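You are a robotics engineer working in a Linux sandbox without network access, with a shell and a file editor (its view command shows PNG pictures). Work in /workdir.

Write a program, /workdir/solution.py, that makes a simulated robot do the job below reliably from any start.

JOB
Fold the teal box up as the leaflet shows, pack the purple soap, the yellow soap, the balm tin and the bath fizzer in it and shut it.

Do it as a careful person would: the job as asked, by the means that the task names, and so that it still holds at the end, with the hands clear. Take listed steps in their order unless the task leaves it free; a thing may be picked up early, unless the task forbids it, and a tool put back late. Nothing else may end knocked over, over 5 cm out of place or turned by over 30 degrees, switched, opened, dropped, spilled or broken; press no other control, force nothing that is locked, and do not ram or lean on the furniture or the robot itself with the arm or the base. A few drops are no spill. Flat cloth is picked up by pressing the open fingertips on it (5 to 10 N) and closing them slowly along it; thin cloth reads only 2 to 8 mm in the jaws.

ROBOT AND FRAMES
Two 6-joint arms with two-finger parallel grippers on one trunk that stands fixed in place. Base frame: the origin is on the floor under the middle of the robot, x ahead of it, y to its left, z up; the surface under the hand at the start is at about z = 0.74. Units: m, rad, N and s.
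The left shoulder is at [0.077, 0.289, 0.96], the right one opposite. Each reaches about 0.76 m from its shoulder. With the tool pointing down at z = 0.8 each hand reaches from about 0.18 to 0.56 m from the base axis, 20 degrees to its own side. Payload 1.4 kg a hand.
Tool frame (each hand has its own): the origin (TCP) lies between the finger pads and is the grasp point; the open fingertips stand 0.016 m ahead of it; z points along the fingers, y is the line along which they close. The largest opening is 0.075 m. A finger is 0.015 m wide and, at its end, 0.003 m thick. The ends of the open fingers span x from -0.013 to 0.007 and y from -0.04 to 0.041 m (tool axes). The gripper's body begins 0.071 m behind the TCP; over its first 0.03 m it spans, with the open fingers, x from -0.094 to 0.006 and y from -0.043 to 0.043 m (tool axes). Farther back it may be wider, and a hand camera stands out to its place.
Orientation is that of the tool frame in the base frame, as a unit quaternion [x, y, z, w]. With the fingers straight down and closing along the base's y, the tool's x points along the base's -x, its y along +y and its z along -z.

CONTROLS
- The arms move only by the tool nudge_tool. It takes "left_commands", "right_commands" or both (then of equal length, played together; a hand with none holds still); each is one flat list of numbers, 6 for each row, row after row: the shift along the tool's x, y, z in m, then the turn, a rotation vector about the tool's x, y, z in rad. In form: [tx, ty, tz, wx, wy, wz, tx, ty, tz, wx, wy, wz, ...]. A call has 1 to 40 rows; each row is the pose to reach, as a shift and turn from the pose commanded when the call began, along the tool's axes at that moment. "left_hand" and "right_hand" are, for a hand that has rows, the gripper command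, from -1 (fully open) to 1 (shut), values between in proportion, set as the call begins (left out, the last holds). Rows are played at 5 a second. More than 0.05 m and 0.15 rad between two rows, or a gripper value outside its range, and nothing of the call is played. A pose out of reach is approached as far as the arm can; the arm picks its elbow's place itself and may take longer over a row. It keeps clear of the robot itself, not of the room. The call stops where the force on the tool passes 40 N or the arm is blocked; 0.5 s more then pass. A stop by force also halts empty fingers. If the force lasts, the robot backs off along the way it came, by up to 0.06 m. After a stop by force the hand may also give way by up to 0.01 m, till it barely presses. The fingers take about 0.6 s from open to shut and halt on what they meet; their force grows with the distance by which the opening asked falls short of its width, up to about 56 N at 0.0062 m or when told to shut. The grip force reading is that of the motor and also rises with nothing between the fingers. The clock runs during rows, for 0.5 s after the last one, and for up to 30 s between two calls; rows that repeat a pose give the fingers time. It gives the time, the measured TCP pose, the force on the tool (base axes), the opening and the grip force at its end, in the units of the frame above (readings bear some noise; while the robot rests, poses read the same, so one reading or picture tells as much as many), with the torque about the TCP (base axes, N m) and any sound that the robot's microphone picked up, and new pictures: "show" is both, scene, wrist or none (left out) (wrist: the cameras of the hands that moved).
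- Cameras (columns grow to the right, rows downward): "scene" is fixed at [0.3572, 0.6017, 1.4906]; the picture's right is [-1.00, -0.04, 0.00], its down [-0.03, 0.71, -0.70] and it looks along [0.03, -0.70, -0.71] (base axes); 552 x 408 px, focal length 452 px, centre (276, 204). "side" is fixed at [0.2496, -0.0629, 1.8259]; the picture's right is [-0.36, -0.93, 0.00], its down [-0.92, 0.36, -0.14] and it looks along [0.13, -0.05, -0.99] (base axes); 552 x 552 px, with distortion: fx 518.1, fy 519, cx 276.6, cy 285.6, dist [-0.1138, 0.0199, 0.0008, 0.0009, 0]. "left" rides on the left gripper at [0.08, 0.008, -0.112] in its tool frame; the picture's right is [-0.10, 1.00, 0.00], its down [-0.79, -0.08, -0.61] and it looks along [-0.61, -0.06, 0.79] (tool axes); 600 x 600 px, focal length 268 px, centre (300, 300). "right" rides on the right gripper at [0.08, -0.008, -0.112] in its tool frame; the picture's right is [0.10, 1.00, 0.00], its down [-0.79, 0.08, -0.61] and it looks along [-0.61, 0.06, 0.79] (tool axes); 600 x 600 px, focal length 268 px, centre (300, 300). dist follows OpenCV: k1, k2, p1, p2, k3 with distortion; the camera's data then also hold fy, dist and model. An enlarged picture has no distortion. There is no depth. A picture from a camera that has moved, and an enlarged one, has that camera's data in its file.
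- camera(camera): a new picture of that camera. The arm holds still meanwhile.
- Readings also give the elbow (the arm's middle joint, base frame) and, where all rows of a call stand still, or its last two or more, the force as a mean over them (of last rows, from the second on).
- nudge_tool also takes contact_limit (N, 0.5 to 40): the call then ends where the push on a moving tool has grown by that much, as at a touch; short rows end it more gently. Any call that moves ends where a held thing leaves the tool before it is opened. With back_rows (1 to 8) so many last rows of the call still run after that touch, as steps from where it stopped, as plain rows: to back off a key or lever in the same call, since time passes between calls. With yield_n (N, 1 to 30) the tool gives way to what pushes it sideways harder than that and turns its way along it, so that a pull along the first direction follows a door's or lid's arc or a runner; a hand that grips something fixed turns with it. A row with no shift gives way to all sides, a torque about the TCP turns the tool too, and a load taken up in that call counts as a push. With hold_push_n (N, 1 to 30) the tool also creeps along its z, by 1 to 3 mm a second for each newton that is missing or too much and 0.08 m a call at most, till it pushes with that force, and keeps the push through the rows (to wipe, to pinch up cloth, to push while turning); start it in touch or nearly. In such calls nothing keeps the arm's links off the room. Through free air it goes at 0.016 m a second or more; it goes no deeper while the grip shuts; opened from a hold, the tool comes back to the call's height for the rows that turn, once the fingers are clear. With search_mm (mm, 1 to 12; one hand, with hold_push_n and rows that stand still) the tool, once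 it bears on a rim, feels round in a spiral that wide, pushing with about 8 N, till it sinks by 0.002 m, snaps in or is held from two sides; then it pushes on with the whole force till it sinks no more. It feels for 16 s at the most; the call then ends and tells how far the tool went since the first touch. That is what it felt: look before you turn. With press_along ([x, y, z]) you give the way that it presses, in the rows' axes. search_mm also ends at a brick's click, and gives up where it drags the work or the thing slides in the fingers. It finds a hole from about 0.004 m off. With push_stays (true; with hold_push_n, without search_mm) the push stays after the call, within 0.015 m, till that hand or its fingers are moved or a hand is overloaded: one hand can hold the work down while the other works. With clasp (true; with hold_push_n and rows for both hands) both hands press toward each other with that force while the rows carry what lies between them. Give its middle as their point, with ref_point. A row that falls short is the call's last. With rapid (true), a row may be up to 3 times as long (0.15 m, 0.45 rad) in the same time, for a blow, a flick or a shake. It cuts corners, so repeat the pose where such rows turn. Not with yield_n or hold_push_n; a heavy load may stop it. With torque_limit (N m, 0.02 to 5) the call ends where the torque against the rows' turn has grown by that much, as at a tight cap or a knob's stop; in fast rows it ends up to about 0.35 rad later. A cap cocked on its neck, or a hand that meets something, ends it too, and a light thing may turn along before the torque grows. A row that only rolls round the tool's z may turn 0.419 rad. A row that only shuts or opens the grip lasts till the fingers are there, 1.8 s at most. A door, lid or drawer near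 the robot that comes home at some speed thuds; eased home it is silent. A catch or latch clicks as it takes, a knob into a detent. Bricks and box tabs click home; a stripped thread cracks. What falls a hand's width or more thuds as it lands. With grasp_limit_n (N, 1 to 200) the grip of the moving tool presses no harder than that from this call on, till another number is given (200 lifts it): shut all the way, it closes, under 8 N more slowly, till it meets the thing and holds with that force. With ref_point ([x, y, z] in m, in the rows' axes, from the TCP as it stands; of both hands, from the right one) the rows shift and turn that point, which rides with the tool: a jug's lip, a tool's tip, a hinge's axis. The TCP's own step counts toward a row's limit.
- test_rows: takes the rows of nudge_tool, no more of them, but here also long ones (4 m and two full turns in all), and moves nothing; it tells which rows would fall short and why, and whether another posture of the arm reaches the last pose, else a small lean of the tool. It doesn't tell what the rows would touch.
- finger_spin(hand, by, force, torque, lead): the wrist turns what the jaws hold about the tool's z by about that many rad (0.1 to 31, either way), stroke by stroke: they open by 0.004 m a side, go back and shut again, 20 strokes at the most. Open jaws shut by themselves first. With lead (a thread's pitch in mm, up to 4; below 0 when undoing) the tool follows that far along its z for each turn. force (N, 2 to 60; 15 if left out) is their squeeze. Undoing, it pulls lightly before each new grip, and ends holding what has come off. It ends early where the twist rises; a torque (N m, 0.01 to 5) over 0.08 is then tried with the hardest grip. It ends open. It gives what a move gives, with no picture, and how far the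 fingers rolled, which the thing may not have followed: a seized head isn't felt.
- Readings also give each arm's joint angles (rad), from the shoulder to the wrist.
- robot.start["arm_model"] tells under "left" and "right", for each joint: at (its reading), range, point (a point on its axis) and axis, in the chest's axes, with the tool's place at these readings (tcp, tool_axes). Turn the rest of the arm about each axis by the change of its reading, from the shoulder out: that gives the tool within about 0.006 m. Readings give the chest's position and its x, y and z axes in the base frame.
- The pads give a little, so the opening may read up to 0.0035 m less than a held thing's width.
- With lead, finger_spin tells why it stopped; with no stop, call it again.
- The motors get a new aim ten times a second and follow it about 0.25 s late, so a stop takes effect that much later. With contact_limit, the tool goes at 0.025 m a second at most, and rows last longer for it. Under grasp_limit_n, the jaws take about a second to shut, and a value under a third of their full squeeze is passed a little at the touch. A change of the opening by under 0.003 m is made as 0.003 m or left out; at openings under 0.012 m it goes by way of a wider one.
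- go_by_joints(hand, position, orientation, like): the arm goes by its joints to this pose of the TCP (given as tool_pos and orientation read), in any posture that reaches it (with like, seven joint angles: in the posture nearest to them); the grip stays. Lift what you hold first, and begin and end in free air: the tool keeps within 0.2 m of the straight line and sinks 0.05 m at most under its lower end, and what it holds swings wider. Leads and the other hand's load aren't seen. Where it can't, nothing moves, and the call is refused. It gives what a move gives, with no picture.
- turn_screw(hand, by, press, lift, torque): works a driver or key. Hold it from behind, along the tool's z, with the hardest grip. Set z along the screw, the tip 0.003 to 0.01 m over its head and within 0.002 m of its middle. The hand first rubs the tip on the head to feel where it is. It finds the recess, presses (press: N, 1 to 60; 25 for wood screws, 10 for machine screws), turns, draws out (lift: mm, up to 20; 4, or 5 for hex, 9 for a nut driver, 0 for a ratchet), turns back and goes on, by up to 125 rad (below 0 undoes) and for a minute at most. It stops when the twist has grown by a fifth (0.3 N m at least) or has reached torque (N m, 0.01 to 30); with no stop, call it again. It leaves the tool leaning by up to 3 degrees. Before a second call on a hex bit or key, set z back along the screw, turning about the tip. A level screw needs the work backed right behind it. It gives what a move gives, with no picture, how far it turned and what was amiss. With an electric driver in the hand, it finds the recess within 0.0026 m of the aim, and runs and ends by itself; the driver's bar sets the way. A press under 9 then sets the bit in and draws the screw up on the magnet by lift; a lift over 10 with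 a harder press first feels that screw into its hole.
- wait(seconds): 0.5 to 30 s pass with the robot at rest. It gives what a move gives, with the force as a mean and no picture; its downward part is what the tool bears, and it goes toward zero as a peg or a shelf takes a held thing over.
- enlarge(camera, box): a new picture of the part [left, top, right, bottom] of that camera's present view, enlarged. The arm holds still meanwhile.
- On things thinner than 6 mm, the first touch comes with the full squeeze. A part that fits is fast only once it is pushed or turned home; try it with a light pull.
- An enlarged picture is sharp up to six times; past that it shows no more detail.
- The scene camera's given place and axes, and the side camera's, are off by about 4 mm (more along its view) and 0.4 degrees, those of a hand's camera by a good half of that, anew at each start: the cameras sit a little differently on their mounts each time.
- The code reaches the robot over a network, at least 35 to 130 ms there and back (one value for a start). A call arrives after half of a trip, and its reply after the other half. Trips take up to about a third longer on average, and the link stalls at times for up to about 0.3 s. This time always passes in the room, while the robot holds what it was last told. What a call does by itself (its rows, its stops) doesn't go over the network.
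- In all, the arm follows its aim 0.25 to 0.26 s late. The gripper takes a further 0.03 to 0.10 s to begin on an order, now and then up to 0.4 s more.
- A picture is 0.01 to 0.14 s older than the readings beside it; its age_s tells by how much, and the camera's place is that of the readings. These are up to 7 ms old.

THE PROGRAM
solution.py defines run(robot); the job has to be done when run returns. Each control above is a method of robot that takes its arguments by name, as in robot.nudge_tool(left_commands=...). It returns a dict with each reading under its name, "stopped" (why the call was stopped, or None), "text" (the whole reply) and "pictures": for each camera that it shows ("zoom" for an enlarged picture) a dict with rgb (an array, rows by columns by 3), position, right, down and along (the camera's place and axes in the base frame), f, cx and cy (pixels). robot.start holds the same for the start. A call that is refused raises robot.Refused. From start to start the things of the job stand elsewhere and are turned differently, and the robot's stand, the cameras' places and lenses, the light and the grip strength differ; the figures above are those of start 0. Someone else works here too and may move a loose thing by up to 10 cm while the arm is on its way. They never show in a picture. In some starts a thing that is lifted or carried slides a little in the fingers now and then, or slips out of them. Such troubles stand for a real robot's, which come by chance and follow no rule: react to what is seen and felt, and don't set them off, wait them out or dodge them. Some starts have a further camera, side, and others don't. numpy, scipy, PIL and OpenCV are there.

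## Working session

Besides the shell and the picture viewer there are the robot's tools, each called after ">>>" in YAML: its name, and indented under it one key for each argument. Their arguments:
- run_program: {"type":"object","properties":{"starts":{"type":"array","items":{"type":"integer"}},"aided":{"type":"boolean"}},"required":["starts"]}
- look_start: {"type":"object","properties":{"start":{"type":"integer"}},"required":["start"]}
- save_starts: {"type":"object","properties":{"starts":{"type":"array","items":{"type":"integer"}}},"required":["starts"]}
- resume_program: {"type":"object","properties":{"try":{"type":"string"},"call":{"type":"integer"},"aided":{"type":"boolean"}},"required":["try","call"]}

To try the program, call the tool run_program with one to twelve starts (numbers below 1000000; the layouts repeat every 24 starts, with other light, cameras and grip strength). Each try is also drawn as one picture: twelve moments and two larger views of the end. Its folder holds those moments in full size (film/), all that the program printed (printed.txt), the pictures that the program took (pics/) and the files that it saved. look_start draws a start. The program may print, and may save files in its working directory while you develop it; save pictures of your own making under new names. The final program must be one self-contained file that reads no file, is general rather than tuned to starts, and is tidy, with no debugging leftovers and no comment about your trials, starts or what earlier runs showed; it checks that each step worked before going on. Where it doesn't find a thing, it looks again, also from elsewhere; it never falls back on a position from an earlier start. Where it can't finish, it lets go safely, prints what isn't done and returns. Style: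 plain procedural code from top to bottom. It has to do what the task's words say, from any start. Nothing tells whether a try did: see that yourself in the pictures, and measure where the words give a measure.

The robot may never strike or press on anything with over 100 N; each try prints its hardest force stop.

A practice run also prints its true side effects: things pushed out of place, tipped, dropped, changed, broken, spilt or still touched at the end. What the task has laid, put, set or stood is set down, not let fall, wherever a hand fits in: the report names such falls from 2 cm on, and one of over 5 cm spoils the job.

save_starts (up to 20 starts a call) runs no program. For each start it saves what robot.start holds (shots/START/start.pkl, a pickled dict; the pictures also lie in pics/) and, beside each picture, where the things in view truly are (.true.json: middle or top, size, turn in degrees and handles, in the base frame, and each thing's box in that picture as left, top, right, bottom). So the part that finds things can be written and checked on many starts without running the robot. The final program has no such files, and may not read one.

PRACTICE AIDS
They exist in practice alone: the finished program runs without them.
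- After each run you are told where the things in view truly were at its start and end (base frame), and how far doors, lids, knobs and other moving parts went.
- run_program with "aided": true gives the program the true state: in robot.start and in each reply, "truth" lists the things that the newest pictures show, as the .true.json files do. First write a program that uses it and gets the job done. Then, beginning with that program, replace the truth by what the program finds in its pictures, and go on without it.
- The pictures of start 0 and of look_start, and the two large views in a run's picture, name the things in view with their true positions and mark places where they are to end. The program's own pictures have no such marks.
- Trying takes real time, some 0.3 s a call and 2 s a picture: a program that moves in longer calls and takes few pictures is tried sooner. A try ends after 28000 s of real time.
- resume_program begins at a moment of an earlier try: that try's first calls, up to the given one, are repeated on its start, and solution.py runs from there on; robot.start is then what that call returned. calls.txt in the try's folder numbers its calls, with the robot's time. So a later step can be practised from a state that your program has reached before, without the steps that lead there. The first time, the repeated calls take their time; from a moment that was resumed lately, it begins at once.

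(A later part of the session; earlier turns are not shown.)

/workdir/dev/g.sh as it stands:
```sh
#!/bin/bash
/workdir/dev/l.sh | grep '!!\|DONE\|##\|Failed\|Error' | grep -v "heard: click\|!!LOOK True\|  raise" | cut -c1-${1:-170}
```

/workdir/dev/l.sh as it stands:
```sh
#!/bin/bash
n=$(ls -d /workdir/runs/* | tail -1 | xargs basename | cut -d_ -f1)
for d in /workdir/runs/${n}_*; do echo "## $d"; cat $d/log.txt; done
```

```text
start 122: the program ran to its end; ended at 474 s after 309 calls; force stops 0; side effects: gift box is still touched; picture: runs/155_start122/film.png
truly, at the start (base frame, m): teal box middle [0.337, 0.037, 0.741], turned -92.0 degrees; purple soap middle [0.291, 0.367, 0.751], turned -171.0 degrees; teal box inside top [0.339, 0.037, 0.743], turned -92.0 degrees; yellow soap middle [0.244, -0.247, 0.751], turned -47.0 degrees; balm tin middle [0.493, 0.247, 0.75], turned -131.0 degrees; bath fizzer middle [0.365, -0.213, 0.752], turned -140.0 degrees; teal box right side middle [0.334, -0.076, 0.741], turned to 0.0 degrees (shut 90.0, open 0.0); teal box right front ear middle [0.234, -0.073, 0.741], turned to -0.0 degrees (shut 90.0, open 0.0); teal box right back ear middle [0.431, -0.078, 0.741], turned to 0.0 degrees (shut 90.0, open 0.0); teal box left front ear middle [0.24, 0.153, 0.741], turned to -0.0 degrees (shut 90.0, open 0.0); teal box left side middle [0.34, 0.15, 0.741], turned to 0.0 degrees (shut 90.0, open 0.0); teal box front wall middle [0.239, 0.04, 0.741], turned to -0.0 degrees (shut 90.0, open 0.0); teal box wall top middle [0.214, 0.041, 0.741], turned to -0.0 degrees (shut 90.0, open 0.0); teal box back wall middle [0.435, 0.034, 0.741], turned to -0.0 degrees (shut 90.0, open 0.0); teal box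 inner wall middle [0.19, 0.041, 0.741], turned to 0.0 degrees (shut 90.0, open 0.0); teal box left back ear middle [0.438, 0.147, 0.741], turned to 0.0 degrees (shut 90.0, open 0.0)
truly, at the end (base frame, m): teal box middle [0.368, 0.083, 0.741], turned -89.0 degrees; purple soap middle [0.332, 0.441, 0.751], turned -149.0 degrees; teal box inside top [0.37, 0.083, 0.743], turned -89.0 degrees; yellow soap middle [0.335, -0.359, 0.751], turned 0.0 degrees; balm tin middle [0.424, 0.441, 0.75], turned -115.0 degrees; bath fizzer middle [0.331, -0.457, 0.752], turned 174.0 degrees; teal box left side middle [0.367, 0.18, 0.762], turned to 74.1 degrees (shut 90.0, open 0.0); teal box right front ear middle [0.27, -0.018, 0.762], turned to -1.1 degrees (shut 90.0, open 0.0); teal box left front ear middle [0.292, 0.153, 0.77], turned to 85.2 degrees (shut 90.0, open 0.0); teal box left back ear middle [0.442, 0.158, 0.769], turned to 85.6 degrees (shut 90.0, open 0.0); teal box right side middle [0.37, -0.016, 0.762], turned to 72.1 degrees (shut 90.0, open 0.0); teal box front wall middle [0.27, 0.081, 0.742], turned to 0.0 degrees (shut 90.0, open 0.0); teal box back wall middle [0.467, 0.084, 0.742], turned to 0.0 degrees (shut 90.0, open 0.0); teal box wall top middle [0.245, 0.081, 0.742], turned to -0.0 degrees (shut 90.0, open 0.0); teal box inner wall middle [0.221, 0.08, 0.742], turned to -0.0 degrees (shut 90.0, open 0.0); teal box right back ear middle [0.445, 0.009, 0.769], turned to 85.8 degrees (shut 90.0, open 0.0)
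truly, parts that move: teal box right side turns from 90 (shut) to 0 (open) degrees: 0 at the start, 0 to 136 on the way, 72.1 at the end; teal box right front ear turns from 90 (shut) to 0 (open) degrees: -0 at the start, -3.4 to 0.2 on the way, -1.1 at the end; teal box right back ear turns from 90 (shut) to 0 (open) degrees: 0 at the start, -3.4 to 148.7 on the way, 85.8 at the end; teal box left front ear turns from 90 (shut) to 0 (open) degrees: -0 at the start, -4.8 to 147.7 on the way, 85.2 at the end; teal box left side turns from 90 (shut) to 0 (open) degrees: 0 at the start, 0 to 136.7 on the way, 74.1 at the end; teal box front wall turns from 90 (shut) to 0 (open) degrees: -0 at the start, -0 to 0.1 on the way, 0 at the end; teal box wall top turns from 90 (shut) to 0 (open) degrees: -0 at the start, -0 to -0 on the way, -0 at the end; teal box back wall turns from 90 (shut) to 0 (open) degrees: -0 at the start, -0 to -0 on the way, 0 at the end

start 123: the program ran to its end; ended at 1065 s after 636 calls; force stops 0; side effects: none; picture: runs/155_start123/film.png
truly, at the start (base frame, m): teal box middle [0.385, 0.051, 0.741], turned -48.0 degrees; purple soap middle [0.44, 0.322, 0.751], turned -97.0 degrees; teal box inside top [0.386, 0.052, 0.743], turned -48.0 degrees; yellow soap middle [0.382, -0.248, 0.751], turned 100.0 degrees; balm tin middle [0.271, 0.351, 0.75], turned -93.0 degrees; bath fizzer middle [0.502, -0.255, 0.752], turned -157.0 degrees; teal box left back ear middle [0.381, 0.2, 0.741], turned to 0.0 degrees (shut 90.0, open 0.0); teal box left side middle [0.309, 0.135, 0.741], turned to 0.0 degrees (shut 90.0, open 0.0); teal box back wall middle [0.458, 0.117, 0.741], turned to -0.0 degrees (shut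 90.0, open 0.0); teal box inner wall middle [0.275, -0.048, 0.741], turned to 0.0 degrees (shut 90.0, open 0.0); teal box wall top middle [0.293, -0.032, 0.741], turned to -0.0 degrees (shut 90.0, open 0.0); teal box left lid wing middle [0.459, 0.258, 0.741], turned to 0.0 degrees (shut 90.0, open 0.0); teal box front wall middle [0.312, -0.015, 0.741], turned to -0.0 degrees (shut 90.0, open 0.0); teal box left front ear middle [0.234, 0.067, 0.741], turned to -0.0 degrees (shut 90.0, open 0.0); teal box lid middle [0.527, 0.179, 0.741], turned to 0.0 degrees (shut 90.0, open 0.0); teal box right front ear middle [0.386, -0.1, 0.741], turned to -0.0 degrees (shut 90.0, open 0.0)
truly, at the end (base frame, m): teal box middle [0.38, -0.076, 0.741], turned -1.0 degrees; purple soap middle [0.421, -0.039, 0.754], turned -2.0 degrees; teal box inside top [0.38, -0.075, 0.743], turned -1.0 degrees; yellow soap middle [0.414, -0.097, 0.754], turned -1.0 degrees; balm tin middle [0.344, -0.042, 0.753], turned -119.0 degrees; bath fizzer middle [0.339, -0.098, 0.755], turned 132.0 degrees; teal box wall top middle [0.379, -0.15, 0.785], turned to 88.4 degrees (shut 90.0, open 0.0); teal box left front ear middle [0.315, -0.149, 0.763], turned to 89.5 degrees (shut 90.0, open 0.0); teal box left lid wing middle [0.296, -0.072, 0.768], turned to 99.5 degrees (shut 90.0, open 0.0); teal box left side middle [0.288, -0.075, 0.763], turned to 89.2 degrees (shut 90.0, open 0.0); teal box lid middle [0.38, -0.07, 0.784], turned to 92.2 degrees (shut 90.0, open 0.0); teal box lid flap middle [0.379, -0.142, 0.766], turned to 87.6 degrees (shut 90.0, open 0.0); teal box inner wall middle [0.379, -0.146, 0.764], turned to 90.6 degrees (shut 90.0, open 0.0); teal box front wall middle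 [0.379, -0.153, 0.763], turned to 89.3 degrees (shut 90.0, open 0.0); teal box left back ear middle [0.314, -0.002, 0.763], turned to 89.4 degrees (shut 90.0, open 0.0); teal box back wall middle [0.381, 0.001, 0.763], turned to 88.5 degrees (shut 90.0, open 0.0)
truly, parts that move: teal box left back ear turns from 90 (shut) to 0 (open) degrees: 0 at the start, -8.6 to 146.8 on the way, 89.4 at the end; teal box left side turns from 90 (shut) to 0 (open) degrees: 0 at the start, 0 to 138.5 on the way, 89.2 at the end; teal box back wall turns from 90 (shut) to 0 (open) degrees: -0 at the start, -1.2 to 90.7 on the way, 88.5 at the end; teal box inner wall turns from 90 (shut) to 0 (open) degrees: 0 at the start, 0 to 108.9 on the way, 90.6 at the end; teal box wall top turns from 90 (shut) to 0 (open) degrees: -0 at the start, -0 to 98.1 on the way, 88.4 at the end; teal box left lid wing turns from 90 (shut) to 0 (open) degrees: 0 at the start, 0 to 169.5 on the way, 99.5 at the end; teal box front wall turns from 90 (shut) to 0 (open) degrees: -0 at the start, -0 to 91.8 on the way, 89.3 at the end; teal box left front ear turns from 90 (shut) to 0 (open) degrees: -0 at the start, -8.6 to 148.2 on the way, 89.5 at the end

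start 124: the program ran to its end; ended at 955 s after 599 calls; force stops 0; side effects: none; picture: runs/155_start124/film.png
truly, at the start (base frame, m): teal box middle [0.456, -0.064, 0.741], turned -102.0 degrees; purple soap middle [0.367, 0.288, 0.751], turned 32.0 degrees; teal box inside top [0.458, -0.064, 0.743], turned -102.0 degrees; yellow soap middle [0.516, -0.263, 0.751], turned -139.0 degrees; balm tin middle [0.615, 0.089, 0.75], turned 100.0 degrees; bath fizzer middle [0.488, -0.423, 0.752], turned 87.0 degrees; teal box left front ear middle [0.383, 0.068, 0.741], turned to -0.0 degrees (shut 90.0, open 0.0); teal box inner wall middle [0.312, -0.032, 0.741], turned to 0.0 degrees (shut 90.0, open 0.0); teal box wall top middle [0.336, -0.037, 0.741], turned to -0.0 degrees (shut 90.0, open 0.0); teal box front wall middle [0.36, -0.042, 0.741], turned to -0.0 degrees (shut 90.0, open 0.0); teal box left side middle [0.481, 0.047, 0.741], turned to 0.0 degrees (shut 90.0, open 0.0); teal box right front ear middle [0.334, -0.152, 0.741], turned to -0.0 degrees (shut 90.0, open 0.0); teal box left back ear middle [0.576, 0.026, 0.741], turned to 0.0 degrees (shut 90.0, open 0.0); teal box right side middle [0.432, -0.174, 0.741], turned to 0.0 degrees (shut 90.0, open 0.0); teal box back wall middle [0.552, -0.085, 0.741], turned to -0.0 degrees (shut 90.0, open 0.0); teal box right back ear middle [0.527, -0.195, 0.741], turned to 0.0 degrees (shut 90.0, open 0.0)
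truly, at the end (base frame, m): teal box middle [0.376, -0.072, 0.741], turned -1.0 degrees; teal box inside top [0.376, -0.071, 0.743], turned -1.0 degrees; yellow soap middle [0.411, -0.093, 0.754], turned 180.0 degrees; balm tin middle [0.337, -0.037, 0.753], turned 124.0 degrees; bath fizzer middle [0.333, -0.092, 0.755], turned -176.0 degrees; teal box wall top middle [0.376, -0.146, 0.785], turned to 90.6 degrees (shut 90.0, open 0.0); teal box left front ear middle [0.311, -0.145, 0.763], turned to 89.5 degrees (shut 90.0, open 0.0); teal box left lid wing middle [0.292, -0.067, 0.767], turned to 99.7 degrees (shut 90.0, open 0.0); teal box lid middle [0.376, -0.065, 0.783], turned to 94.0 degrees (shut 90.0, open 0.0); teal box left side middle [0.285, -0.071, 0.763], turned to 89.5 degrees (shut 90.0, open 0.0); teal box lid flap middle [0.376, -0.137, 0.764], turned to 85.6 degrees (shut 90.0, open 0.0); teal box inner wall middle [0.376, -0.142, 0.763], turned to 88.5 degrees (shut 90.0, open 0.0); teal box front wall middle [0.376, -0.149, 0.763], turned to 89.3 degrees (shut 90.0, open 0.0); teal box left back ear middle [0.31, 0.002, 0.763], turned to 89.3 degrees (shut 90.0, open 0.0); teal box right front ear middle [0.44, -0.146, 0.763], turned to 89.5 degrees (shut 90.0, open 0.0); teal box back wall middle [0.377, 0.005, 0.763], turned to 87.2 degrees (shut 90.0, open 0.0)
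truly, parts that move: teal box left front ear turns from 90 (shut) to 0 (open) degrees: -0 at the start, -3.4 to 146.1 on the way, 89.5 at the end; teal box inner wall turns from 90 (shut) to 0 (open) degrees: 0 at the start, 0 to 109 on the way, 88.5 at the end; teal box wall top turns from 90 (shut) to 0 (open) degrees: -0 at the start, -0 to 96.6 on the way, 90.6 at the end; teal box front wall turns from 90 (shut) to 0 (open) degrees: -0 at the start, -0 to 91.5 on the way, 89.3 at the end; teal box left side turns from 90 (shut) to 0 (open) degrees: 0 at the start, -0.1 to 136 on the way, 89.5 at the end; teal box right front ear turns from 90 (shut) to 0 (open) degrees: -0 at the start, -1.8 to 155.6 on the way, 89.5 at the end; teal box left back ear turns from 90 (shut) to 0 (open) degrees: 0 at the start, -3.4 to 148.6 on the way, 89.3 at the end; teal box right side turns from 90 (shut) to 0 (open) degrees: 0 at the start, 0 to 135.2 on the way, 89.5 at the end

start 125: the program ran to its end; ended at 1002 s after 648 calls; force stops 0; side effects: none; picture: runs/155_start125/film.png
truly, at the start (base frame, m): teal box middle [0.311, 0.036, 0.741], turned -113.0 degrees; purple soap middle [0.261, 0.307, 0.751], turned -16.0 degrees; teal box inside top [0.313, 0.036, 0.743], turned -113.0 degrees; yellow soap middle [0.245, -0.38, 0.751], turned 60.0 degrees; balm tin middle [0.509, 0.145, 0.75], turned 39.0 degrees; bath fizzer middle [0.232, -0.254, 0.752], turned 128.0 degrees; teal box right back ear middle [0.357, -0.106, 0.741], turned to 0.0 degrees (shut 90.0, open 0.0); teal box right lid wing middle [0.449, -0.135, 0.741], turned to 0.0 degrees (shut 90.0, open 0.0); teal box right side middle [0.267, -0.068, 0.741], turned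 to 0.0 degrees (shut 90.0, open 0.0); teal box front wall middle [0.221, 0.075, 0.741], turned to -0.0 degrees (shut 90.0, open 0.0); teal box wall top middle [0.198, 0.085, 0.741], turned to -0.0 degrees (shut 90.0, open 0.0); teal box left front ear middle [0.264, 0.18, 0.741], turned to -0.0 degrees (shut 90.0, open 0.0); teal box inner wall middle [0.176, 0.095, 0.741], turned to 0.0 degrees (shut 90.0, open 0.0); teal box back wall middle [0.402, -0.002, 0.741], turned to -0.0 degrees (shut 90.0, open 0.0); teal box lid middle [0.487, -0.039, 0.741], turned to 0.0 degrees (shut 90.0, open 0.0); teal box left side middle [0.356, 0.14, 0.741], turned to 0.0 degrees (shut 90.0, open 0.0)
truly, at the end (base frame, m): teal box middle [0.376, -0.072, 0.741], turned 0.0 degrees; purple soap middle [0.337, -0.038, 0.754], turned -1.0 degrees; teal box inside top [0.376, -0.07, 0.743], turned 0.0 degrees; yellow soap middle [0.335, -0.091, 0.754], turned -1.0 degrees; balm tin middle [0.418, -0.032, 0.753], turned 39.0 degrees; bath fizzer middle [0.413, -0.09, 0.755], turned 175.0 degrees; teal box wall top middle [0.376, -0.145, 0.785], turned to 89.5 degrees (shut 90.0, open 0.0); teal box left front ear middle [0.311, -0.145, 0.763], turned to 89.5 degrees (shut 90.0, open 0.0); teal box left lid wing middle [0.291, -0.067, 0.767], turned to 96.8 degrees (shut 90.0, open 0.0); teal box lid middle [0.376, -0.065, 0.783], turned to 93.7 degrees (shut 90.0, open 0.0); teal box left side middle [0.284, -0.071, 0.763], turned to 89.3 degrees (shut 90.0, open 0.0); teal box lid flap middle [0.376, -0.137, 0.764], turned to 85.9 degrees (shut 90.0, open 0.0); teal box inner wall middle [0.376, -0.141, 0.763], turned to 89.5 degrees (shut 90.0, open 0.0); teal box front wall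 middle [0.376, -0.148, 0.763], turned to 89.3 degrees (shut 90.0, open 0.0); teal box left back ear middle [0.309, 0.002, 0.763], turned to 89.3 degrees (shut 90.0, open 0.0); teal box right front ear middle [0.44, -0.145, 0.763], turned to 89.5 degrees (shut 90.0, open 0.0)
truly, parts that move: teal box right back ear turns from 90 (shut) to 0 (open) degrees: 0 at the start, -3.6 to 148.8 on the way, 89.3 at the end; teal box right lid wing turns from 90 (shut) to 0 (open) degrees: 0 at the start, 0 to 172 on the way, 101.2 at the end; teal box right side turns from 90 (shut) to 0 (open) degrees: 0 at the start, 0 to 136.1 on the way, 89.3 at the end; teal box front wall turns from 90 (shut) to 0 (open) degrees: -0 at the start, -0 to 90.4 on the way, 89.3 at the end; teal box wall top turns from 90 (shut) to 0 (open) degrees: -0 at the start, -0 to 99.8 on the way, 89.5 at the end; teal box left front ear turns from 90 (shut) to 0 (open) degrees: -0 at the start, -3.3 to 146.5 on the way, 89.5 at the end; teal box inner wall turns from 90 (shut) to 0 (open) degrees: 0 at the start, 0 to 109.1 on the way, 89.5 at the end; teal box back wall turns from 90 (shut) to 0 (open) degrees: -0 at the start, -1 to 90.6 on the way, 87.6 at the end

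start 126: the program ran to its end; ended at 1071 s after 678 calls; force stops 0; side effects: none; picture: runs/155_start126/film.png
truly, at the start (base frame, m): teal box middle [0.436, -0.015, 0.741], turned -96.0 degrees; purple soap middle [0.405, 0.209, 0.751], turned -13.0 degrees; teal box inside top [0.438, -0.015, 0.743], turned -96.0 degrees; yellow soap middle [0.422, -0.248, 0.751], turned -63.0 degrees; balm tin middle [0.595, 0.199, 0.75], turned 30.0 degrees; bath fizzer middle [0.31, -0.252, 0.752], turned 74.0 degrees; teal box right front ear middle [0.325, -0.117, 0.741], turned to -0.0 degrees (shut 90.0, open 0.0); teal box right side middle [0.424, -0.127, 0.741], turned to 0.0 degrees (shut 90.0, open 0.0); teal box wall top middle [0.314, -0.002, 0.741], turned to -0.0 degrees (shut 90.0, open 0.0); teal box inner wall middle [0.289, 0.001, 0.741], turned to 0.0 degrees (shut 90.0, open 0.0); teal box front wall middle [0.338, -0.004, 0.741], turned to -0.0 degrees (shut 90.0, open 0.0); teal box right back ear middle [0.521, -0.137, 0.741], turned to 0.0 degrees (shut 90.0, open 0.0); teal box left front ear middle [0.348, 0.108, 0.741], turned to -0.0 degrees (shut 90.0, open 0.0); teal box back wall middle [0.534, -0.025, 0.741], turned to -0.0 degrees (shut 90.0, open 0.0); teal box left side middle [0.448, 0.098, 0.741], turned to 0.0 degrees (shut 90.0, open 0.0); teal box right lid wing middle [0.618, -0.138, 0.741], turned to 0.0 degrees (shut 90.0, open 0.0)
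truly, at the end (base frame, m): teal box middle [0.377, -0.074, 0.741], turned 0.0 degrees; purple soap middle [0.416, -0.034, 0.754], turned 0.0 degrees; teal box inside top [0.377, -0.072, 0.743], turned 0.0 degrees; balm tin middle [0.335, -0.036, 0.753], turned 24.0 degrees; bath fizzer middle [0.334, -0.092, 0.755], turned 76.0 degrees; teal box wall top middle [0.377, -0.147, 0.785], turned to 88.5 degrees (shut 90.0, open 0.0); teal box left front ear middle [0.312, -0.147, 0.763], turned to 89.5 degrees (shut 90.0, open 0.0); teal box left lid wing middle [0.292, -0.07, 0.768], turned to 99.5 degrees (shut 90.0, open 0.0); teal box lid middle [0.377, -0.068, 0.784], turned to 92.0 degrees (shut 90.0, open 0.0); teal box left side middle [0.285, -0.074, 0.763], turned to 89.1 degrees (shut 90.0, open 0.0); teal box lid flap middle [0.377, -0.139, 0.766], turned to 87.9 degrees (shut 90.0, open 0.0); teal box inner wall middle [0.377, -0.143, 0.764], turned to 90.5 degrees (shut 90.0, open 0.0); teal box front wall middle [0.377, -0.15, 0.763], turned to 89.3 degrees (shut 90.0, open 0.0); teal box left back ear middle [0.309, 0.0, 0.763], turned to 89.4 degrees (shut 90.0, open 0.0); teal box right front ear middle [0.441, -0.147, 0.763], turned to 89.5 degrees (shut 90.0, open 0.0); teal box back wall middle [0.377, 0.004, 0.763], turned to 88.6 degrees (shut 90.0, open 0.0)
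truly, parts that move: teal box right front ear turns from 90 (shut) to 0 (open) degrees: -0 at the start, -2.4 to 154.6 on the way, 89.5 at the end; teal box right side turns from 90 (shut) to 0 (open) degrees: 0 at the start, 0 to 135.5 on the way, 89.1 at the end; teal box wall top turns from 90 (shut) to 0 (open) degrees: -0 at the start, -0 to 97.6 on the way, 88.5 at the end; teal box inner wall turns from 90 (shut) to 0 (open) degrees: 0 at the start, 0 to 109.6 on the way, 90.5 at the end; teal box front wall turns from 90 (shut) to 0 (open) degrees: -0 at the start, -0 to 89.9 on the way, 89.3 at the end; teal box right back ear turns from 90 (shut) to 0 (open) degrees: 0 at the start, -2.4 to 144.6 on the way, 89.4 at the end; teal box left front ear turns from 90 (shut) to 0 (open) degrees: -0 at the start, -4.7 to 146.8 on the way, 89.5 at the end; teal box back wall turns from 90 (shut) to 0 (open) degrees: -0 at the start, -1 to 90.6 on the way, 88.6 at the end

start 127: the program ran to its end; ended at 1019 s after 649 calls; force stops 0; side effects: none; picture: runs/155_start127/film.png
truly, at the start (base frame, m): teal box middle [0.338, -0.02, 0.741], turned -121.0 degrees; purple soap middle [0.295, 0.186, 0.751], turned -87.0 degrees; teal box inside top [0.339, -0.021, 0.743], turned -121.0 degrees; yellow soap middle [0.467, -0.314, 0.751], turned 113.0 degrees; balm tin middle [0.441, 0.221, 0.75], turned -100.0 degrees; bath fizzer middle [0.371, -0.275, 0.752], turned 64.0 degrees; teal box left front ear middle [0.31, 0.128, 0.741], turned to -0.0 degrees (shut 90.0, open 0.0); teal box left side middle [0.396, 0.077, 0.741], turned to 0.0 degrees (shut 90.0, open 0.0); teal box front wall middle [0.253, 0.031, 0.741], turned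 to -0.0 degrees (shut 90.0, open 0.0); teal box wall top middle [0.232, 0.043, 0.741], turned to -0.0 degrees (shut 90.0, open 0.0); teal box inner wall middle [0.211, 0.056, 0.741], turned to 0.0 degrees (shut 90.0, open 0.0); teal box right side middle [0.279, -0.117, 0.741], turned to 0.0 degrees (shut 90.0, open 0.0); teal box left back ear middle [0.479, 0.026, 0.741], turned to 0.0 degrees (shut 90.0, open 0.0); teal box right back ear middle [0.363, -0.167, 0.741], turned to 0.0 degrees (shut 90.0, open 0.0); teal box back wall middle [0.422, -0.071, 0.741], turned to -0.0 degrees (shut 90.0, open 0.0); teal box right front ear middle [0.193, -0.065, 0.741], turned to -0.0 degrees (shut 90.0, open 0.0)
truly, at the end (base frame, m): teal box middle [0.376, -0.074, 0.741], turned -1.0 degrees; purple soap middle [0.414, -0.034, 0.754], turned -1.0 degrees; teal box inside top [0.376, -0.072, 0.743], turned -1.0 degrees; yellow soap middle [0.334, -0.091, 0.754], turned 179.0 degrees; balm tin middle [0.338, -0.036, 0.753], turned -78.0 degrees; bath fizzer middle [0.411, -0.093, 0.755], turned 69.0 degrees; teal box wall top middle [0.376, -0.147, 0.784], turned to 91.7 degrees (shut 90.0, open 0.0); teal box left front ear middle [0.311, -0.147, 0.763], turned to 89.5 degrees (shut 90.0, open 0.0); teal box left lid wing middle [0.292, -0.069, 0.768], turned to 97.8 degrees (shut 90.0, open 0.0); teal box lid middle [0.376, -0.067, 0.784], turned to 93.2 degrees (shut 90.0, open 0.0); teal box left side middle [0.285, -0.073, 0.763], turned to 89.6 degrees (shut 90.0, open 0.0); teal box lid flap middle [0.376, -0.139, 0.766], turned to 86.2 degrees (shut 90.0, open 0.0); teal box inner wall middle [0.376, -0.144, 0.763], turned to 87.3 degrees (shut 90.0, open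 0.0); teal box front wall middle [0.375, -0.151, 0.763], turned to 89.3 degrees (shut 90.0, open 0.0); teal box left back ear middle [0.31, 0.0, 0.763], turned to 89.3 degrees (shut 90.0, open 0.0); teal box back wall middle [0.377, 0.004, 0.763], turned to 87.1 degrees (shut 90.0, open 0.0)
truly, parts that move: teal box left front ear turns from 90 (shut) to 0 (open) degrees: -0 at the start, -3.8 to 147 on the way, 89.5 at the end; teal box left side turns from 90 (shut) to 0 (open) degrees: 0 at the start, 0 to 136.2 on the way, 89.6 at the end; teal box front wall turns from 90 (shut) to 0 (open) degrees: -0 at the start, -0 to 89.8 on the way, 89.3 at the end; teal box wall top turns from 90 (shut) to 0 (open) degrees: -0 at the start, -0 to 98.3 on the way, 91.7 at the end; teal box inner wall turns from 90 (shut) to 0 (open) degrees: 0 at the start, 0 to 106.3 on the way, 87.3 at the end; teal box right side turns from 90 (shut) to 0 (open) degrees: 0 at the start, 0 to 136.4 on the way, 89.6 at the end; teal box left back ear turns from 90 (shut) to 0 (open) degrees: 0 at the start, -3.7 to 148.2 on the way, 89.3 at the end; teal box right back ear turns from 90 (shut) to 0 (open) degrees: 0 at the start, -4.1 to 148.8 on the way, 89.5 at the end

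start 128: the program ran to its end; ended at 938 s after 592 calls; force stops 0; side effects: none; picture: runs/155_start128/film.png
truly, at the start (base frame, m): teal box middle [0.383, 0.05, 0.741], turned -90.0 degrees; purple soap middle [0.28, 0.381, 0.751], turned 131.0 degrees; teal box inside top [0.385, 0.05, 0.743], turned -90.0 degrees; yellow soap middle [0.314, -0.124, 0.751], turned 79.0 degrees; balm tin middle [0.337, 0.262, 0.75], turned 87.0 degrees; bath fizzer middle [0.252, -0.205, 0.752], turned 98.0 degrees; teal box left front ear middle [0.283, 0.163, 0.741], turned to -0.0 degrees (shut 90.0, open 0.0); teal box left side middle [0.383, 0.163, 0.741], turned to 0.0 degrees (shut 90.0, open 0.0); teal box right front ear middle [0.283, -0.063, 0.741], turned to -0.0 degrees (shut 90.0, open 0.0); teal box left back ear middle [0.481, 0.163, 0.741], turned to 0.0 degrees (shut 90.0, open 0.0); teal box wall top middle [0.26, 0.05, 0.741], turned to -0.0 degrees (shut 90.0, open 0.0); teal box inner wall middle [0.236, 0.05, 0.741], turned to 0.0 degrees (shut 90.0, open 0.0); teal box front wall middle [0.285, 0.05, 0.741], turned to -0.0 degrees (shut 90.0, open 0.0); teal box right side middle [0.383, -0.063, 0.741], turned to 0.0 degrees (shut 90.0, open 0.0); teal box back wall middle [0.482, 0.05, 0.741], turned to -0.0 degrees (shut 90.0, open 0.0); teal box right back ear middle [0.481, -0.063, 0.741], turned to 0.0 degrees (shut 90.0, open 0.0)
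truly, at the end (base frame, m): teal box middle [0.375, -0.074, 0.741], turned 0.0 degrees; purple soap middle [0.337, -0.039, 0.754], turned 179.0 degrees; teal box inside top [0.375, -0.073, 0.743], turned 0.0 degrees; yellow soap middle [0.411, -0.094, 0.754], turned 1.0 degrees; balm tin middle [0.412, -0.036, 0.753], turned 99.0 degrees; bath fizzer middle [0.336, -0.092, 0.755], turned 53.0 degrees; teal box wall top middle [0.374, -0.148, 0.785], turned to 88.5 degrees (shut 90.0, open 0.0); teal box left front ear middle [0.31, -0.148, 0.763], turned to 89.5 degrees (shut 90.0, open 0.0); teal box left lid wing middle [0.29, -0.07, 0.768], turned to 99.5 degrees (shut 90.0, open 0.0); teal box lid middle [0.375, -0.068, 0.784], turned to 93.1 degrees (shut 90.0, open 0.0); teal box left side middle [0.283, -0.074, 0.763], turned to 89.2 degrees (shut 90.0, open 0.0); teal box lid flap middle [0.374, -0.14, 0.766], turned to 86.4 degrees (shut 90.0, open 0.0); teal box inner wall middle [0.374, -0.144, 0.764], turned to 90.6 degrees (shut 90.0, open 0.0); teal box front wall middle [0.374, -0.151, 0.763], turned to 89.3 degrees (shut 90.0, open 0.0); teal box left back ear middle [0.307, -0.001, 0.763], turned to 89.3 degrees (shut 90.0, open 0.0); teal box right front ear middle [0.439, -0.148, 0.763], turned to 89.5 degrees (shut 90.0, open 0.0)
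truly, parts that move: teal box left front ear turns from 90 (shut) to 0 (open) degrees: -0 at the start, -3.9 to 144.4 on the way, 89.5 at the end; teal box left side turns from 90 (shut) to 0 (open) degrees: 0 at the start, 0 to 136.2 on the way, 89.2 at the end; teal box right front ear turns from 90 (shut) to 0 (open) degrees: -0 at the start, -3 to 152.8 on the way, 89.5 at the end; teal box left back ear turns from 90 (shut) to 0 (open) degrees: 0 at the start, -3.8 to 146.1 on the way, 89.3 at the end; teal box wall top turns from 90 (shut) to 0 (open) degrees: -0 at the start, -0 to 97.1 on the way, 88.5 at the end; teal box inner wall turns from 90 (shut) to 0 (open) degrees: 0 at the start, 0 to 109.6 on the way, 90.6 at the end; teal box front wall turns from 90 (shut) to 0 (open) degrees: -0 at the start, -0 to 89.9 on the way, 89.3 at the end; teal box right side turns from 90 (shut) to 0 (open) degrees: 0 at the start, 0 to 135.8 on the way, 89.2 at the end

start 129: the program ran to its end; ended at 982 s after 602 calls; force stops 0; side effects: none; picture: runs/155_start129/film.png
truly, at the start (base frame, m): teal box middle [0.341, 0.027, 0.741], turned -99.0 degrees; purple soap middle [0.293, 0.328, 0.751], turned -101.0 degrees; teal box inside top [0.343, 0.027, 0.743], turned -99.0 degrees; yellow soap middle [0.368, -0.214, 0.751], turned -84.0 degrees; balm tin middle [0.311, 0.23, 0.75], turned -78.0 degrees; bath fizzer middle [0.491, -0.164, 0.752], turned 17.0 degrees; teal box right side middle [0.323, -0.085, 0.741], turned to 0.0 degrees (shut 90.0, open 0.0); teal box right back ear middle [0.419, -0.1, 0.741], turned to 0.0 degrees (shut 90.0, open 0.0); teal box left side middle [0.36, 0.139, 0.741], turned to 0.0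 degrees (shut 90.0, open 0.0); teal box right front ear middle [0.224, -0.068, 0.741], turned to -0.0 degrees (shut 90.0, open 0.0); teal box left back ear middle [0.456, 0.122, 0.741], turned to 0.0 degrees (shut 90.0, open 0.0); teal box left front ear middle [0.261, 0.155, 0.741], turned to -0.0 degrees (shut 90.0, open 0.0); teal box back wall middle [0.438, 0.011, 0.741], turned to -0.0 degrees (shut 90.0, open 0.0); teal box front wall middle [0.244, 0.043, 0.741], turned to -0.0 degrees (shut 90.0, open 0.0); teal box wall top middle [0.22, 0.047, 0.741], turned to -0.0 degrees (shut 90.0, open 0.0); teal box right lid wing middle [0.516, -0.106, 0.741], turned to 0.0 degrees (shut 90.0, open 0.0)
truly, at the end (base frame, m): teal box middle [0.378, -0.077, 0.741], turned -1.0 degrees; purple soap middle [0.339, -0.043, 0.754], turned 179.0 degrees; teal box inside top [0.378, -0.076, 0.743], turned -1.0 degrees; yellow soap middle [0.337, -0.096, 0.754], turned 179.0 degrees; balm tin middle [0.416, -0.04, 0.753], turned -54.0 degrees; bath fizzer middle [0.413, -0.098, 0.755], turned -62.0 degrees; teal box wall top middle [0.377, -0.151, 0.784], turned to 91.0 degrees (shut 90.0, open 0.0); teal box left front ear middle [0.312, -0.15, 0.763], turned to 89.5 degrees (shut 90.0, open 0.0); teal box left lid wing middle [0.293, -0.072, 0.767], turned to 98.4 degrees (shut 90.0, open 0.0); teal box lid middle [0.378, -0.071, 0.783], turned to 93.0 degrees (shut 90.0, open 0.0); teal box left side middle [0.286, -0.076, 0.763], turned to 89.5 degrees (shut 90.0, open 0.0); teal box lid flap middle [0.377, -0.143, 0.764], turned to 86.8 degrees (shut 90.0, open 0.0); teal box inner wall middle [0.377, -0.147, 0.763], turned to 88.1 degrees (shut 90.0, open 0.0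); teal box front wall middle [0.377, -0.154, 0.763], turned to 89.3 degrees (shut 90.0, open 0.0); teal box left back ear middle [0.312, -0.003, 0.763], turned to 89.4 degrees (shut 90.0, open 0.0); teal box right front ear middle [0.442, -0.152, 0.763], turned to 89.5 degrees (shut 90.0, open 0.0)
truly, parts that move: teal box right side turns from 90 (shut) to 0 (open) degrees: 0 at the start, 0 to 135.6 on the way, 89.3 at the end; teal box right back ear turns from 90 (shut) to 0 (open) degrees: 0 at the start, -2.6 to 147.6 on the way, 89.4 at the end; teal box left side turns from 90 (shut) to 0 (open) degrees: 0 at the start, 0 to 136.9 on the way, 89.5 at the end; teal box right front ear turns from 90 (shut) to 0 (open) degrees: -0 at the start, -2.7 to 149 on the way, 89.5 at the end; teal box left back ear turns from 90 (shut) to 0 (open) degrees: 0 at the start, -5.1 to 146.6 on the way, 89.4 at the end; teal box left front ear turns from 90 (shut) to 0 (open) degrees: -0 at the start, -5.2 to 146.8 on the way, 89.5 at the end; teal box back wall turns from 90 (shut) to 0 (open) degrees: -0 at the start, -1.1 to 90.7 on the way, 88.4 at the end; teal box front wall turns from 90 (shut) to 0 (open) degrees: -0 at the start, -0 to 90 on the way, 89.3 at the end

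start 130: the program ran to its end; ended at 985 s after 602 calls; force stops 0; side effects: none; picture: runs/155_start130/film.png
truly, at the start (base frame, m): teal box middle [0.43, 0.084, 0.741], turned -94.0 degrees; purple soap middle [0.534, 0.324, 0.751], turned -108.0 degrees; teal box inside top [0.431, 0.084, 0.743], turned -94.0 degrees; yellow soap middle [0.508, -0.258, 0.751], turned 133.0 degrees; balm tin middle [0.377, 0.331, 0.75], turned -15.0 degrees; bath fizzer middle [0.49, -0.114, 0.752], turned 73.0 degrees; teal box inner wall middle [0.282, 0.094, 0.741], turned to 0.0 degrees (shut 90.0, open 0.0); teal box wall top middle [0.307, 0.092, 0.741], turned to -0.0 degrees (shut 90.0, open 0.0); teal box left front ear middle [0.337, 0.203, 0.741], turned to -0.0 degrees (shut 90.0, open 0.0); teal box front wall middle [0.332, 0.091, 0.741], turned to -0.0 degrees (shut 90.0, open 0.0); teal box left side middle [0.437, 0.197, 0.741], turned to 0.0 degrees (shut 90.0, open 0.0); teal box right front ear middle [0.322, -0.022, 0.741], turned to -0.0 degrees (shut 90.0, open 0.0); teal box right side middle [0.422, -0.029, 0.741], turned to 0.0 degrees (shut 90.0, open 0.0); teal box left back ear middle [0.535, 0.19, 0.741], turned to 0.0 degrees (shut 90.0, open 0.0); teal box back wall middle [0.528, 0.077, 0.741], turned to -0.0 degrees (shut 90.0, open 0.0); teal box right back ear middle [0.52, -0.035, 0.741], turned to 0.0 degrees (shut 90.0, open 0.0)
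truly, at the end (base frame, m): teal box middle [0.377, -0.078, 0.741], turned 1.0 degrees; purple soap middle [0.413, -0.041, 0.754], turned -177.0 degrees; teal box inside top [0.377, -0.076, 0.743], turned 1.0 degrees; yellow soap middle [0.335, -0.097, 0.754], turned -179.0 degrees; bath fizzer middle [0.413, -0.097, 0.755], turned -15.0 degrees; teal box wall top middle [0.378, -0.151, 0.785], turned to 90.0 degrees (shut 90.0, open 0.0); teal box left front ear middle [0.313, -0.152, 0.763], turned to 89.5 degrees (shut 90.0, open 0.0); teal box left lid wing middle [0.293, -0.074, 0.768], turned to 100.0 degrees (shut 90.0, open 0.0); teal box left side middle [0.285, -0.079, 0.763], turned to 89.2 degrees (shut 90.0, open 0.0); teal box lid middle [0.377, -0.071, 0.784], turned to 93.3 degrees (shut 90.0, open 0.0); teal box lid flap middle [0.378, -0.143, 0.766], turned to 86.2 degrees (shut 90.0, open 0.0); teal box inner wall middle [0.378, -0.147, 0.763], turned to 89.1 degrees (shut 90.0, open 0.0); teal box front wall middle [0.378, -0.154, 0.763], turned to 89.3 degrees (shut 90.0, open 0.0); teal box left back ear middle [0.309, -0.005, 0.763], turned to 89.3 degrees (shut 90.0, open 0.0); teal box right front ear middle [0.443, -0.15, 0.763], turned to 89.5 degrees (shut 90.0, open 0.0); teal box back wall middle [0.376, 0.0, 0.763], turned to 87.1 degrees (shut 90.0, open 0.0)
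truly, parts that move: teal box inner wall turns from 90 (shut) to 0 (open) degrees: 0 at the start, 0 to 109.1 on the way, 89.1 at the end; teal box wall top turns from 90 (shut) to 0 (open) degrees: -0 at the start, -0 to 99.2 on the way, 90 at the end; teal box left front ear turns from 90 (shut) to 0 (open) degrees: -0 at the start, -3.4 to 147.4 on the way, 89.5 at the end; teal box front wall turns from 90 (shut) to 0 (open) degrees: -0 at the start, -0 to 89.9 on the way, 89.3 at the end; teal box left side turns from 90 (shut) to 0 (open) degrees: 0 at the start, 0 to 136 on the way, 89.2 at the end; teal box right front ear turns from 90 (shut) to 0 (open) degrees: -0 at the start, -2.6 to 153 on the way, 89.5 at the end; teal box right side turns from 90 (shut) to 0 (open) degrees: 0 at the start, 0 to 135.6 on the way, 89.2 at the end; teal box left back ear turns from 90 (shut) to 0 (open) degrees: 0 at the start, -3.4 to 147.7 on the way, 89.3 at the end
```

```bash
cd /workdir && dev/g.sh
```

```text
## /workdir/runs/155_start119
19 !!DRIFT right 5.1 0.5
110 !!DRIFT right 5.7 1.4
146 !!DRIFT right 5.7 0.8
186 !!DRIFT left 5.1 0.3
294 !!DRIFT right 5.3 1.2
552 !!STOP 356 stopped in row 9 (left hand): the held thing left the tool; the commanded pose is now the measured one []
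552 !! 356 stopped in row 9 (left hand): the held thing left the tool; the commanded pose is now the measured one
555 !!FAILED pack ['balm tin'] a move was cut short
603 !!STOP 402 stopped in row 10 (left hand): the held thing left the tool; the commanded pose is now the measured one []
603 !! 402 stopped in row 10 (left hand): the held thing left the tool; the commanded pose is now the measured one
607 !!FAILED pack ['purple soap'] a move was cut short
984 DONE
## /workdir/runs/155_start120
664 !!FAILED fold_flap ['right wing'] the right wing does not go over
953 DONE
## /workdir/runs/155_start121
123 !!DRIFT right 5.1 1.0
694 !!FAILED fold_flap ['left wing'] the left wing does not come up
739 !!FAILED fold_flap ['left wing'] the left wing does not stay in
942 DONE
## /workdir/runs/155_start122
57 !!STOP 50 stopped in row 5 (left hand): the held thing left the tool; the commanded pose is now the measured one []
57 !! 50 stopped in row 5 (left hand): the held thing left the tool; the commanded pose is now the measured one
60 !!FAILED park ['balm tin'] a move was cut short
71 !!FAILED park ['balm tin'] the balm tin is not where it was seen
362 !!STOP 244 None ["oached as far as the arm can: row 3 (row 3: the arm would meet the robot's body; short by 0.005 m and 0.0 rad)"]
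362 !! 244 right hand out of reach, approached as far as the arm can: row 3 (row 3: the arm would meet the robot's body; short by 0.005 m and 0.0 rad)
363 !!FAILED fold_ears ['right'] a move was cut short
384 !!STOP 257 None ["oached as far as the arm can: row 3 (row 3: the arm would meet the robot's body; short by 0.006 m and 0.0 rad)"]
384 !! 257 right hand out of reach, approached as far as the arm can: row 3 (row 3: the arm would meet the robot's body; short by 0.006 m and 0.0 rad)
385 !!FAILED fold_ears ['right'] a move was cut short
406 !!STOP 270 None ["oached as far as the arm can: row 3 (row 3: the arm would meet the robot's body; short by 0.007 m and 0.0 rad)"]
406 !! 270 right hand out of reach, approached as far as the arm can: row 3 (row 3: the arm would meet the robot's body; short by 0.007 m and 0.0 rad)
408 !!FAILED fold_ears ['right'] a move was cut short
429 !!STOP 283 None ["oached as far as the arm can: row 3 (row 3: the arm would meet the robot's body; short by 0.006 m and 0.0 rad)"]
429 !! 283 right hand out of reach, approached as far as the arm can: row 3 (row 3: the arm would meet the robot's body; short by 0.006 m and 0.0 rad)
430 !!FAILED fold_ears ['right'] a move was cut short
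451 !!STOP 296 None ["oached as far as the arm can: row 3 (row 3: the arm would meet the robot's body; short by 0.007 m and 0.0 rad)"]
451 !! 296 right hand out of reach, approached as far as the arm can: row 3 (row 3: the arm would meet the robot's body; short by 0.007 m and 0.0 rad)
452 !!FAILED fold_ears ['right'] a move was cut short
473 !!STOP 309 None ["oached as far as the arm can: row 3 (row 3: the arm would meet the robot's body; short by 0.007 m and 0.0 rad)"]
473 !! 309 right hand out of reach, approached as far as the arm can: row 3 (row 3: the arm would meet the robot's body; short by 0.007 m and 0.0 rad)
474 !!FAILED fold_ears ['right'] a move was cut short
    clear_table(); fold_tray(); pack_things(); shut_lid(); ALL('end'); LOG('DONE')
<run_path>.Failed: a move was cut short
## /workdir/runs/155_start123
55 !!FAILED park ['purple soap'] the purple soap is not where it was seen
796 !!FAILED fold_flap ['left wing'] the left wing does not come up
845 !!FAILED fold_flap ['left wing'] the left wing does not stay in
1064 DONE
## /workdir/runs/155_start124
954 DONE
## /workdir/runs/155_start125
452 !!DRIFT left 5.9 1.2
453 !!DRIFT left 5.9 1.2
600 !!FAILED pack ['bath fizzer'] the bath fizzer is not where it was seen
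778 !!FAILED fold_flap ['left wing'] the left wing does not stay in
1002 DONE
## /workdir/runs/155_start126
53 !!FAILED park ['yellow soap'] the yellow soap is not where it was seen
66 !!FAILED park ['yellow soap'] the yellow soap is not where it was seen
123 !!FAILED park ['balm tin'] the balm tin is not where it was seen
231 !!DRIFT left 5.8 0.2
718 !!FAILED fold_flap ['right wing'] the right wing does not go over
843 !!FAILED fold_flap ['left wing'] the left wing does not stay in
1069 !!DRIFT right 5.9 0.2
1071 DONE
## /workdir/runs/155_start127
563 !!FAILED pack ['purple soap'] the purple soap is not where it was seen
750 !!FAILED fold_flap ['left wing'] the left wing does not come up
797 !!FAILED fold_flap ['left wing'] the left wing does not stay in
1018 DONE
## /workdir/runs/155_start128
938 DONE
## /workdir/runs/155_start129
158 !!DRIFT left 5.2 0.7
688 !!FAILED fold_flap ['right wing'] the right wing does not go over
959 !!DRIFT left 6.7 0.4
982 DONE
## /workdir/runs/155_start130
655 !!LIMIT left joint 4 -0.8 call 413 fold_over
690 !!FAILED fold_flap ['right wing'] the right wing does not stay in
985 DONE
```

```bash
cd /workdir && for s in 121 123 127 120 125 128; do echo "## $s"; sed -n '/checkpoint packed/,/checkpoint flaps/p' runs/155_start$s/log.txt | grep -v "drag\|gripped\|pushed\|creased\|rolled\|==" | sed '/squeezed tuck/,$d' | sed 's/None//g; s/  */ /g; s/found \[\(.*\)\]/f/; s/\[ /[/g' | cut -d' ' -f2- | cut -c1-70 | tr '\n' '|'; echo; done
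```

```text
## 121
f {'right wing': 0}|squeezed right wing 0.065 9.8 [0.0314 -0.0043]|f {'right wing': 18}|at edge right wing [-0.0042 -0.001 ] [-3.8 -0.4 -1.6] |lifted [0.0056 0.0245] [-6.2 -0.6 0.2] |far [-0.0234 0.0039] [-1.6 -0. -4. ]|set right wing True 106.806 [0.3707 -0.0661 1.6058] |f {'left wing': 0}|f {'left wing': 1}|squeezed left wing 0.064 15.1 [0.0357 -0.003 ]|f {'left wing': 8}|at edge left wing [-0.0022 -0.0013] [3.9 0.2 -1.6] |lifted [0.0186 0.0224] [10. 1. -4.] |!!FAILED fold_flap ['left wing'] the left wing does not come up|f {'left wing': 25}|lifted [0.005 0.0228] [7.7 -0. -2.3] |far [-0.0284 0.0025] [0.2 -0. -0.7]|set left wing True 64.364 [0.3793 -0.0648 1.5616] |!!FAILED fold_flap ['left wing'] the left wing does not stay in|f {'left wing': 65}|far [-0.0198 0.0057] [1.7 -0.1 -4.5]|set left wing True 104.044 [0.3793 -0.065 1.5599] |f {'tuck': -4}|
## 123
f {'right wing': 0}|squeezed right wing 0.063 15.2 [0.0307 -0.0054]|f {'right wing': 7}|at edge right wing [-0.0036 -0.0015] [-4. -0.2 -1.8] |lifted [0.0135 0.0264] [-7.2 -0.8 -0.8] |far [-0.0318 0.0048] [-1. -0.5 -4.7]|set right wing True 107.488 [0.3661 -0.0596 1.5985] |f {'left wing': 1}|f {'left wing': 0}|squeezed left wing 0.063 9.6 [0.0349 -0.0038]|f {'left wing': 7}|at edge left wing [-0.0025 0.0003] [4.4 -0.2 -1.7] |lifted [0.0217 0.0193] [10.2 0.7 -2.1] |!!FAILED fold_flap ['left wing'] the left wing does not come up|f {'left wing': 20}|at edge left wing [-0.0028 -0.0001] [4.6 -0.1 -3.4] |lifted [0.0048 0.0242] [7.2 0. -2. ] |far [-0.0294 0.0014] [-0.1 0.1 -0.2]|set left wing True 63.638 [0.3803 -0.0659 1.5565] |!!FAILED fold_flap ['left wing'] the left wing does not stay in|f {'left wing': 65}|far [-0.0237 0.0057] [1.8 0.3 -4. ]|set left wing True 105.586 [0.3804 -0.0652 1.5557] |f {'tuck':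 -3}|
## 127
f {'right wing': 0}|squeezed right wing 0.066 12.4 [0.0303 -0.0048]|f {'right wing': 17}|at edge right wing [-0.0038 -0.0009] [-4.2 -0.1 -1.4] |lifted [0.0052 0.0245] [-6.3 -0.5 0.2] |far [-0.0236 0.005 ] [-1.8 -0. -4.9]|set right wing True 104.996 [0.3637 -0.0596 1.5912] |f {'left wing': 0}|f {'left wing': 0}|squeezed left wing 0.065 14.6 [0.0357 -0.0028]|f {'left wing': 7}|at edge left wing [-0.0029 -0.0007] [3.8 0.3 -1.4] |lifted [0.018 0.0231] [10.1 1. -3.9] |!!FAILED fold_flap ['left wing'] the left wing does not come up|f {'left wing': 26}|lifted [0.0033 0.0178] [4.9 -0.2 3.1] |far [-0.0275 0.0021] [0.1 0. -0.8]|set left wing True 64.579 [0.379 -0.0656 1.5511] |!!FAILED fold_flap ['left wing'] the left wing does not stay in|f {'left wing': 65}|far [-0.0202 0.0062] [2.1 0.1 -5.1]|set left wing True 104.047 [0.379 -0.0656 1.5491] |f {'tuck': -4}|
## 120
f {'right wing': 0}|squeezed right wing 0.067 15.3 [0.0298 -0.0056]|f {'right wing': 16}|at edge right wing [-0.0042 -0.0007] [-3.7 -0.5 -1.8] |lifted [0.0051 0.0233] [-6.2 -0.4 0.8] |!!FAILED fold_flap ['right wing'] the right wing does not go over|f {'right wing': 74}|far [-0.0201 0.0037] [-1.3 0.1 -3.6]|set right wing True 106.993 [0.371 -0.0669 1.6098] |f {'left wing': 0}|f {'left wing': 0}|squeezed left wing 0.064 14.9 [0.0366 -0.0027]|f {'left wing': 12}|at edge left wing [-0.0017 -0.0006] [4.3 0.2 -2. ] |lifted [0.0051 0.0237] [6.7 0.1 0.5] |far [-0.0221 0.0047] [1.9 -0. -5.3]|set left wing True 107.19 [0.3782 -0.0666 1.5882] |f {'tuck': -4}|
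## 125
f {'right wing': 0}|squeezed right wing 0.063 14.4 [0.029 -0.006]|f {'right wing': 16}|at edge right wing [-0.0039 -0.0013] [-4.1 -0.2 -1.5] |lifted [0.0054 0.0254] [-6.3 -0.5 -0.2] |far [-0.0244 0.0038] [-1.5 -0.1 -4.5]|set right wing True 106.426 [0.3647 -0.0634 1.6095] |f {'left wing': 2}|f {'left wing': 0}|squeezed left wing 0.064 14.8 [0.0349 -0.0036]|f {'left wing': 17}|at edge left wing [-0.0029 -0.0005] [3.6 -0.2 -0.2] |lifted [0.009 0.0242] [8.2 0. -1.2] |far [-0.0299 0.0019] [-0.3 -0. 0.7]|set left wing True 65.733 [0.3829 -0.0668 1.5688] |!!FAILED fold_flap ['left wing'] the left wing does not stay in|f {'left wing': 66}|far [-0.0207 0.0064] [2.4 0. -5.6]|set left wing True 103.25 [0.3828 -0.0669 1.5666] |f {'tuck': -4}|
## 128
f {'right wing': 0}|squeezed right wing 0.064 16.1 [0.03 -0.006]|f {'right wing': 18}|at edge right wing [-0.0029 -0.0011] [-4.4 -0. -1.2] |lifted [0.0044 0.0265] [-6.2 -0.5 -0.8] |far [-0.0294 0.0045] [-1.3 -0.2 -3.7]|set right wing True 105.625 [0.3677 -0.0632 1.5958] |f {'left wing': 1}|f {'left wing': 0}|squeezed left wing 0.066 14.8 [0.0364 -0.0038]|f {'left wing': 18}|at edge left wing [-0.0018 0.0003] [4.8 0.2 -3.4] |lifted [0.0053 0.0261] [8. 0. -1.8] |far [-0.0241 0.0049] [2.2 0.2 -5.9]|set left wing True 106.388 [0.38 -0.0664 1.5773] |f {'tuck': -2}|
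```

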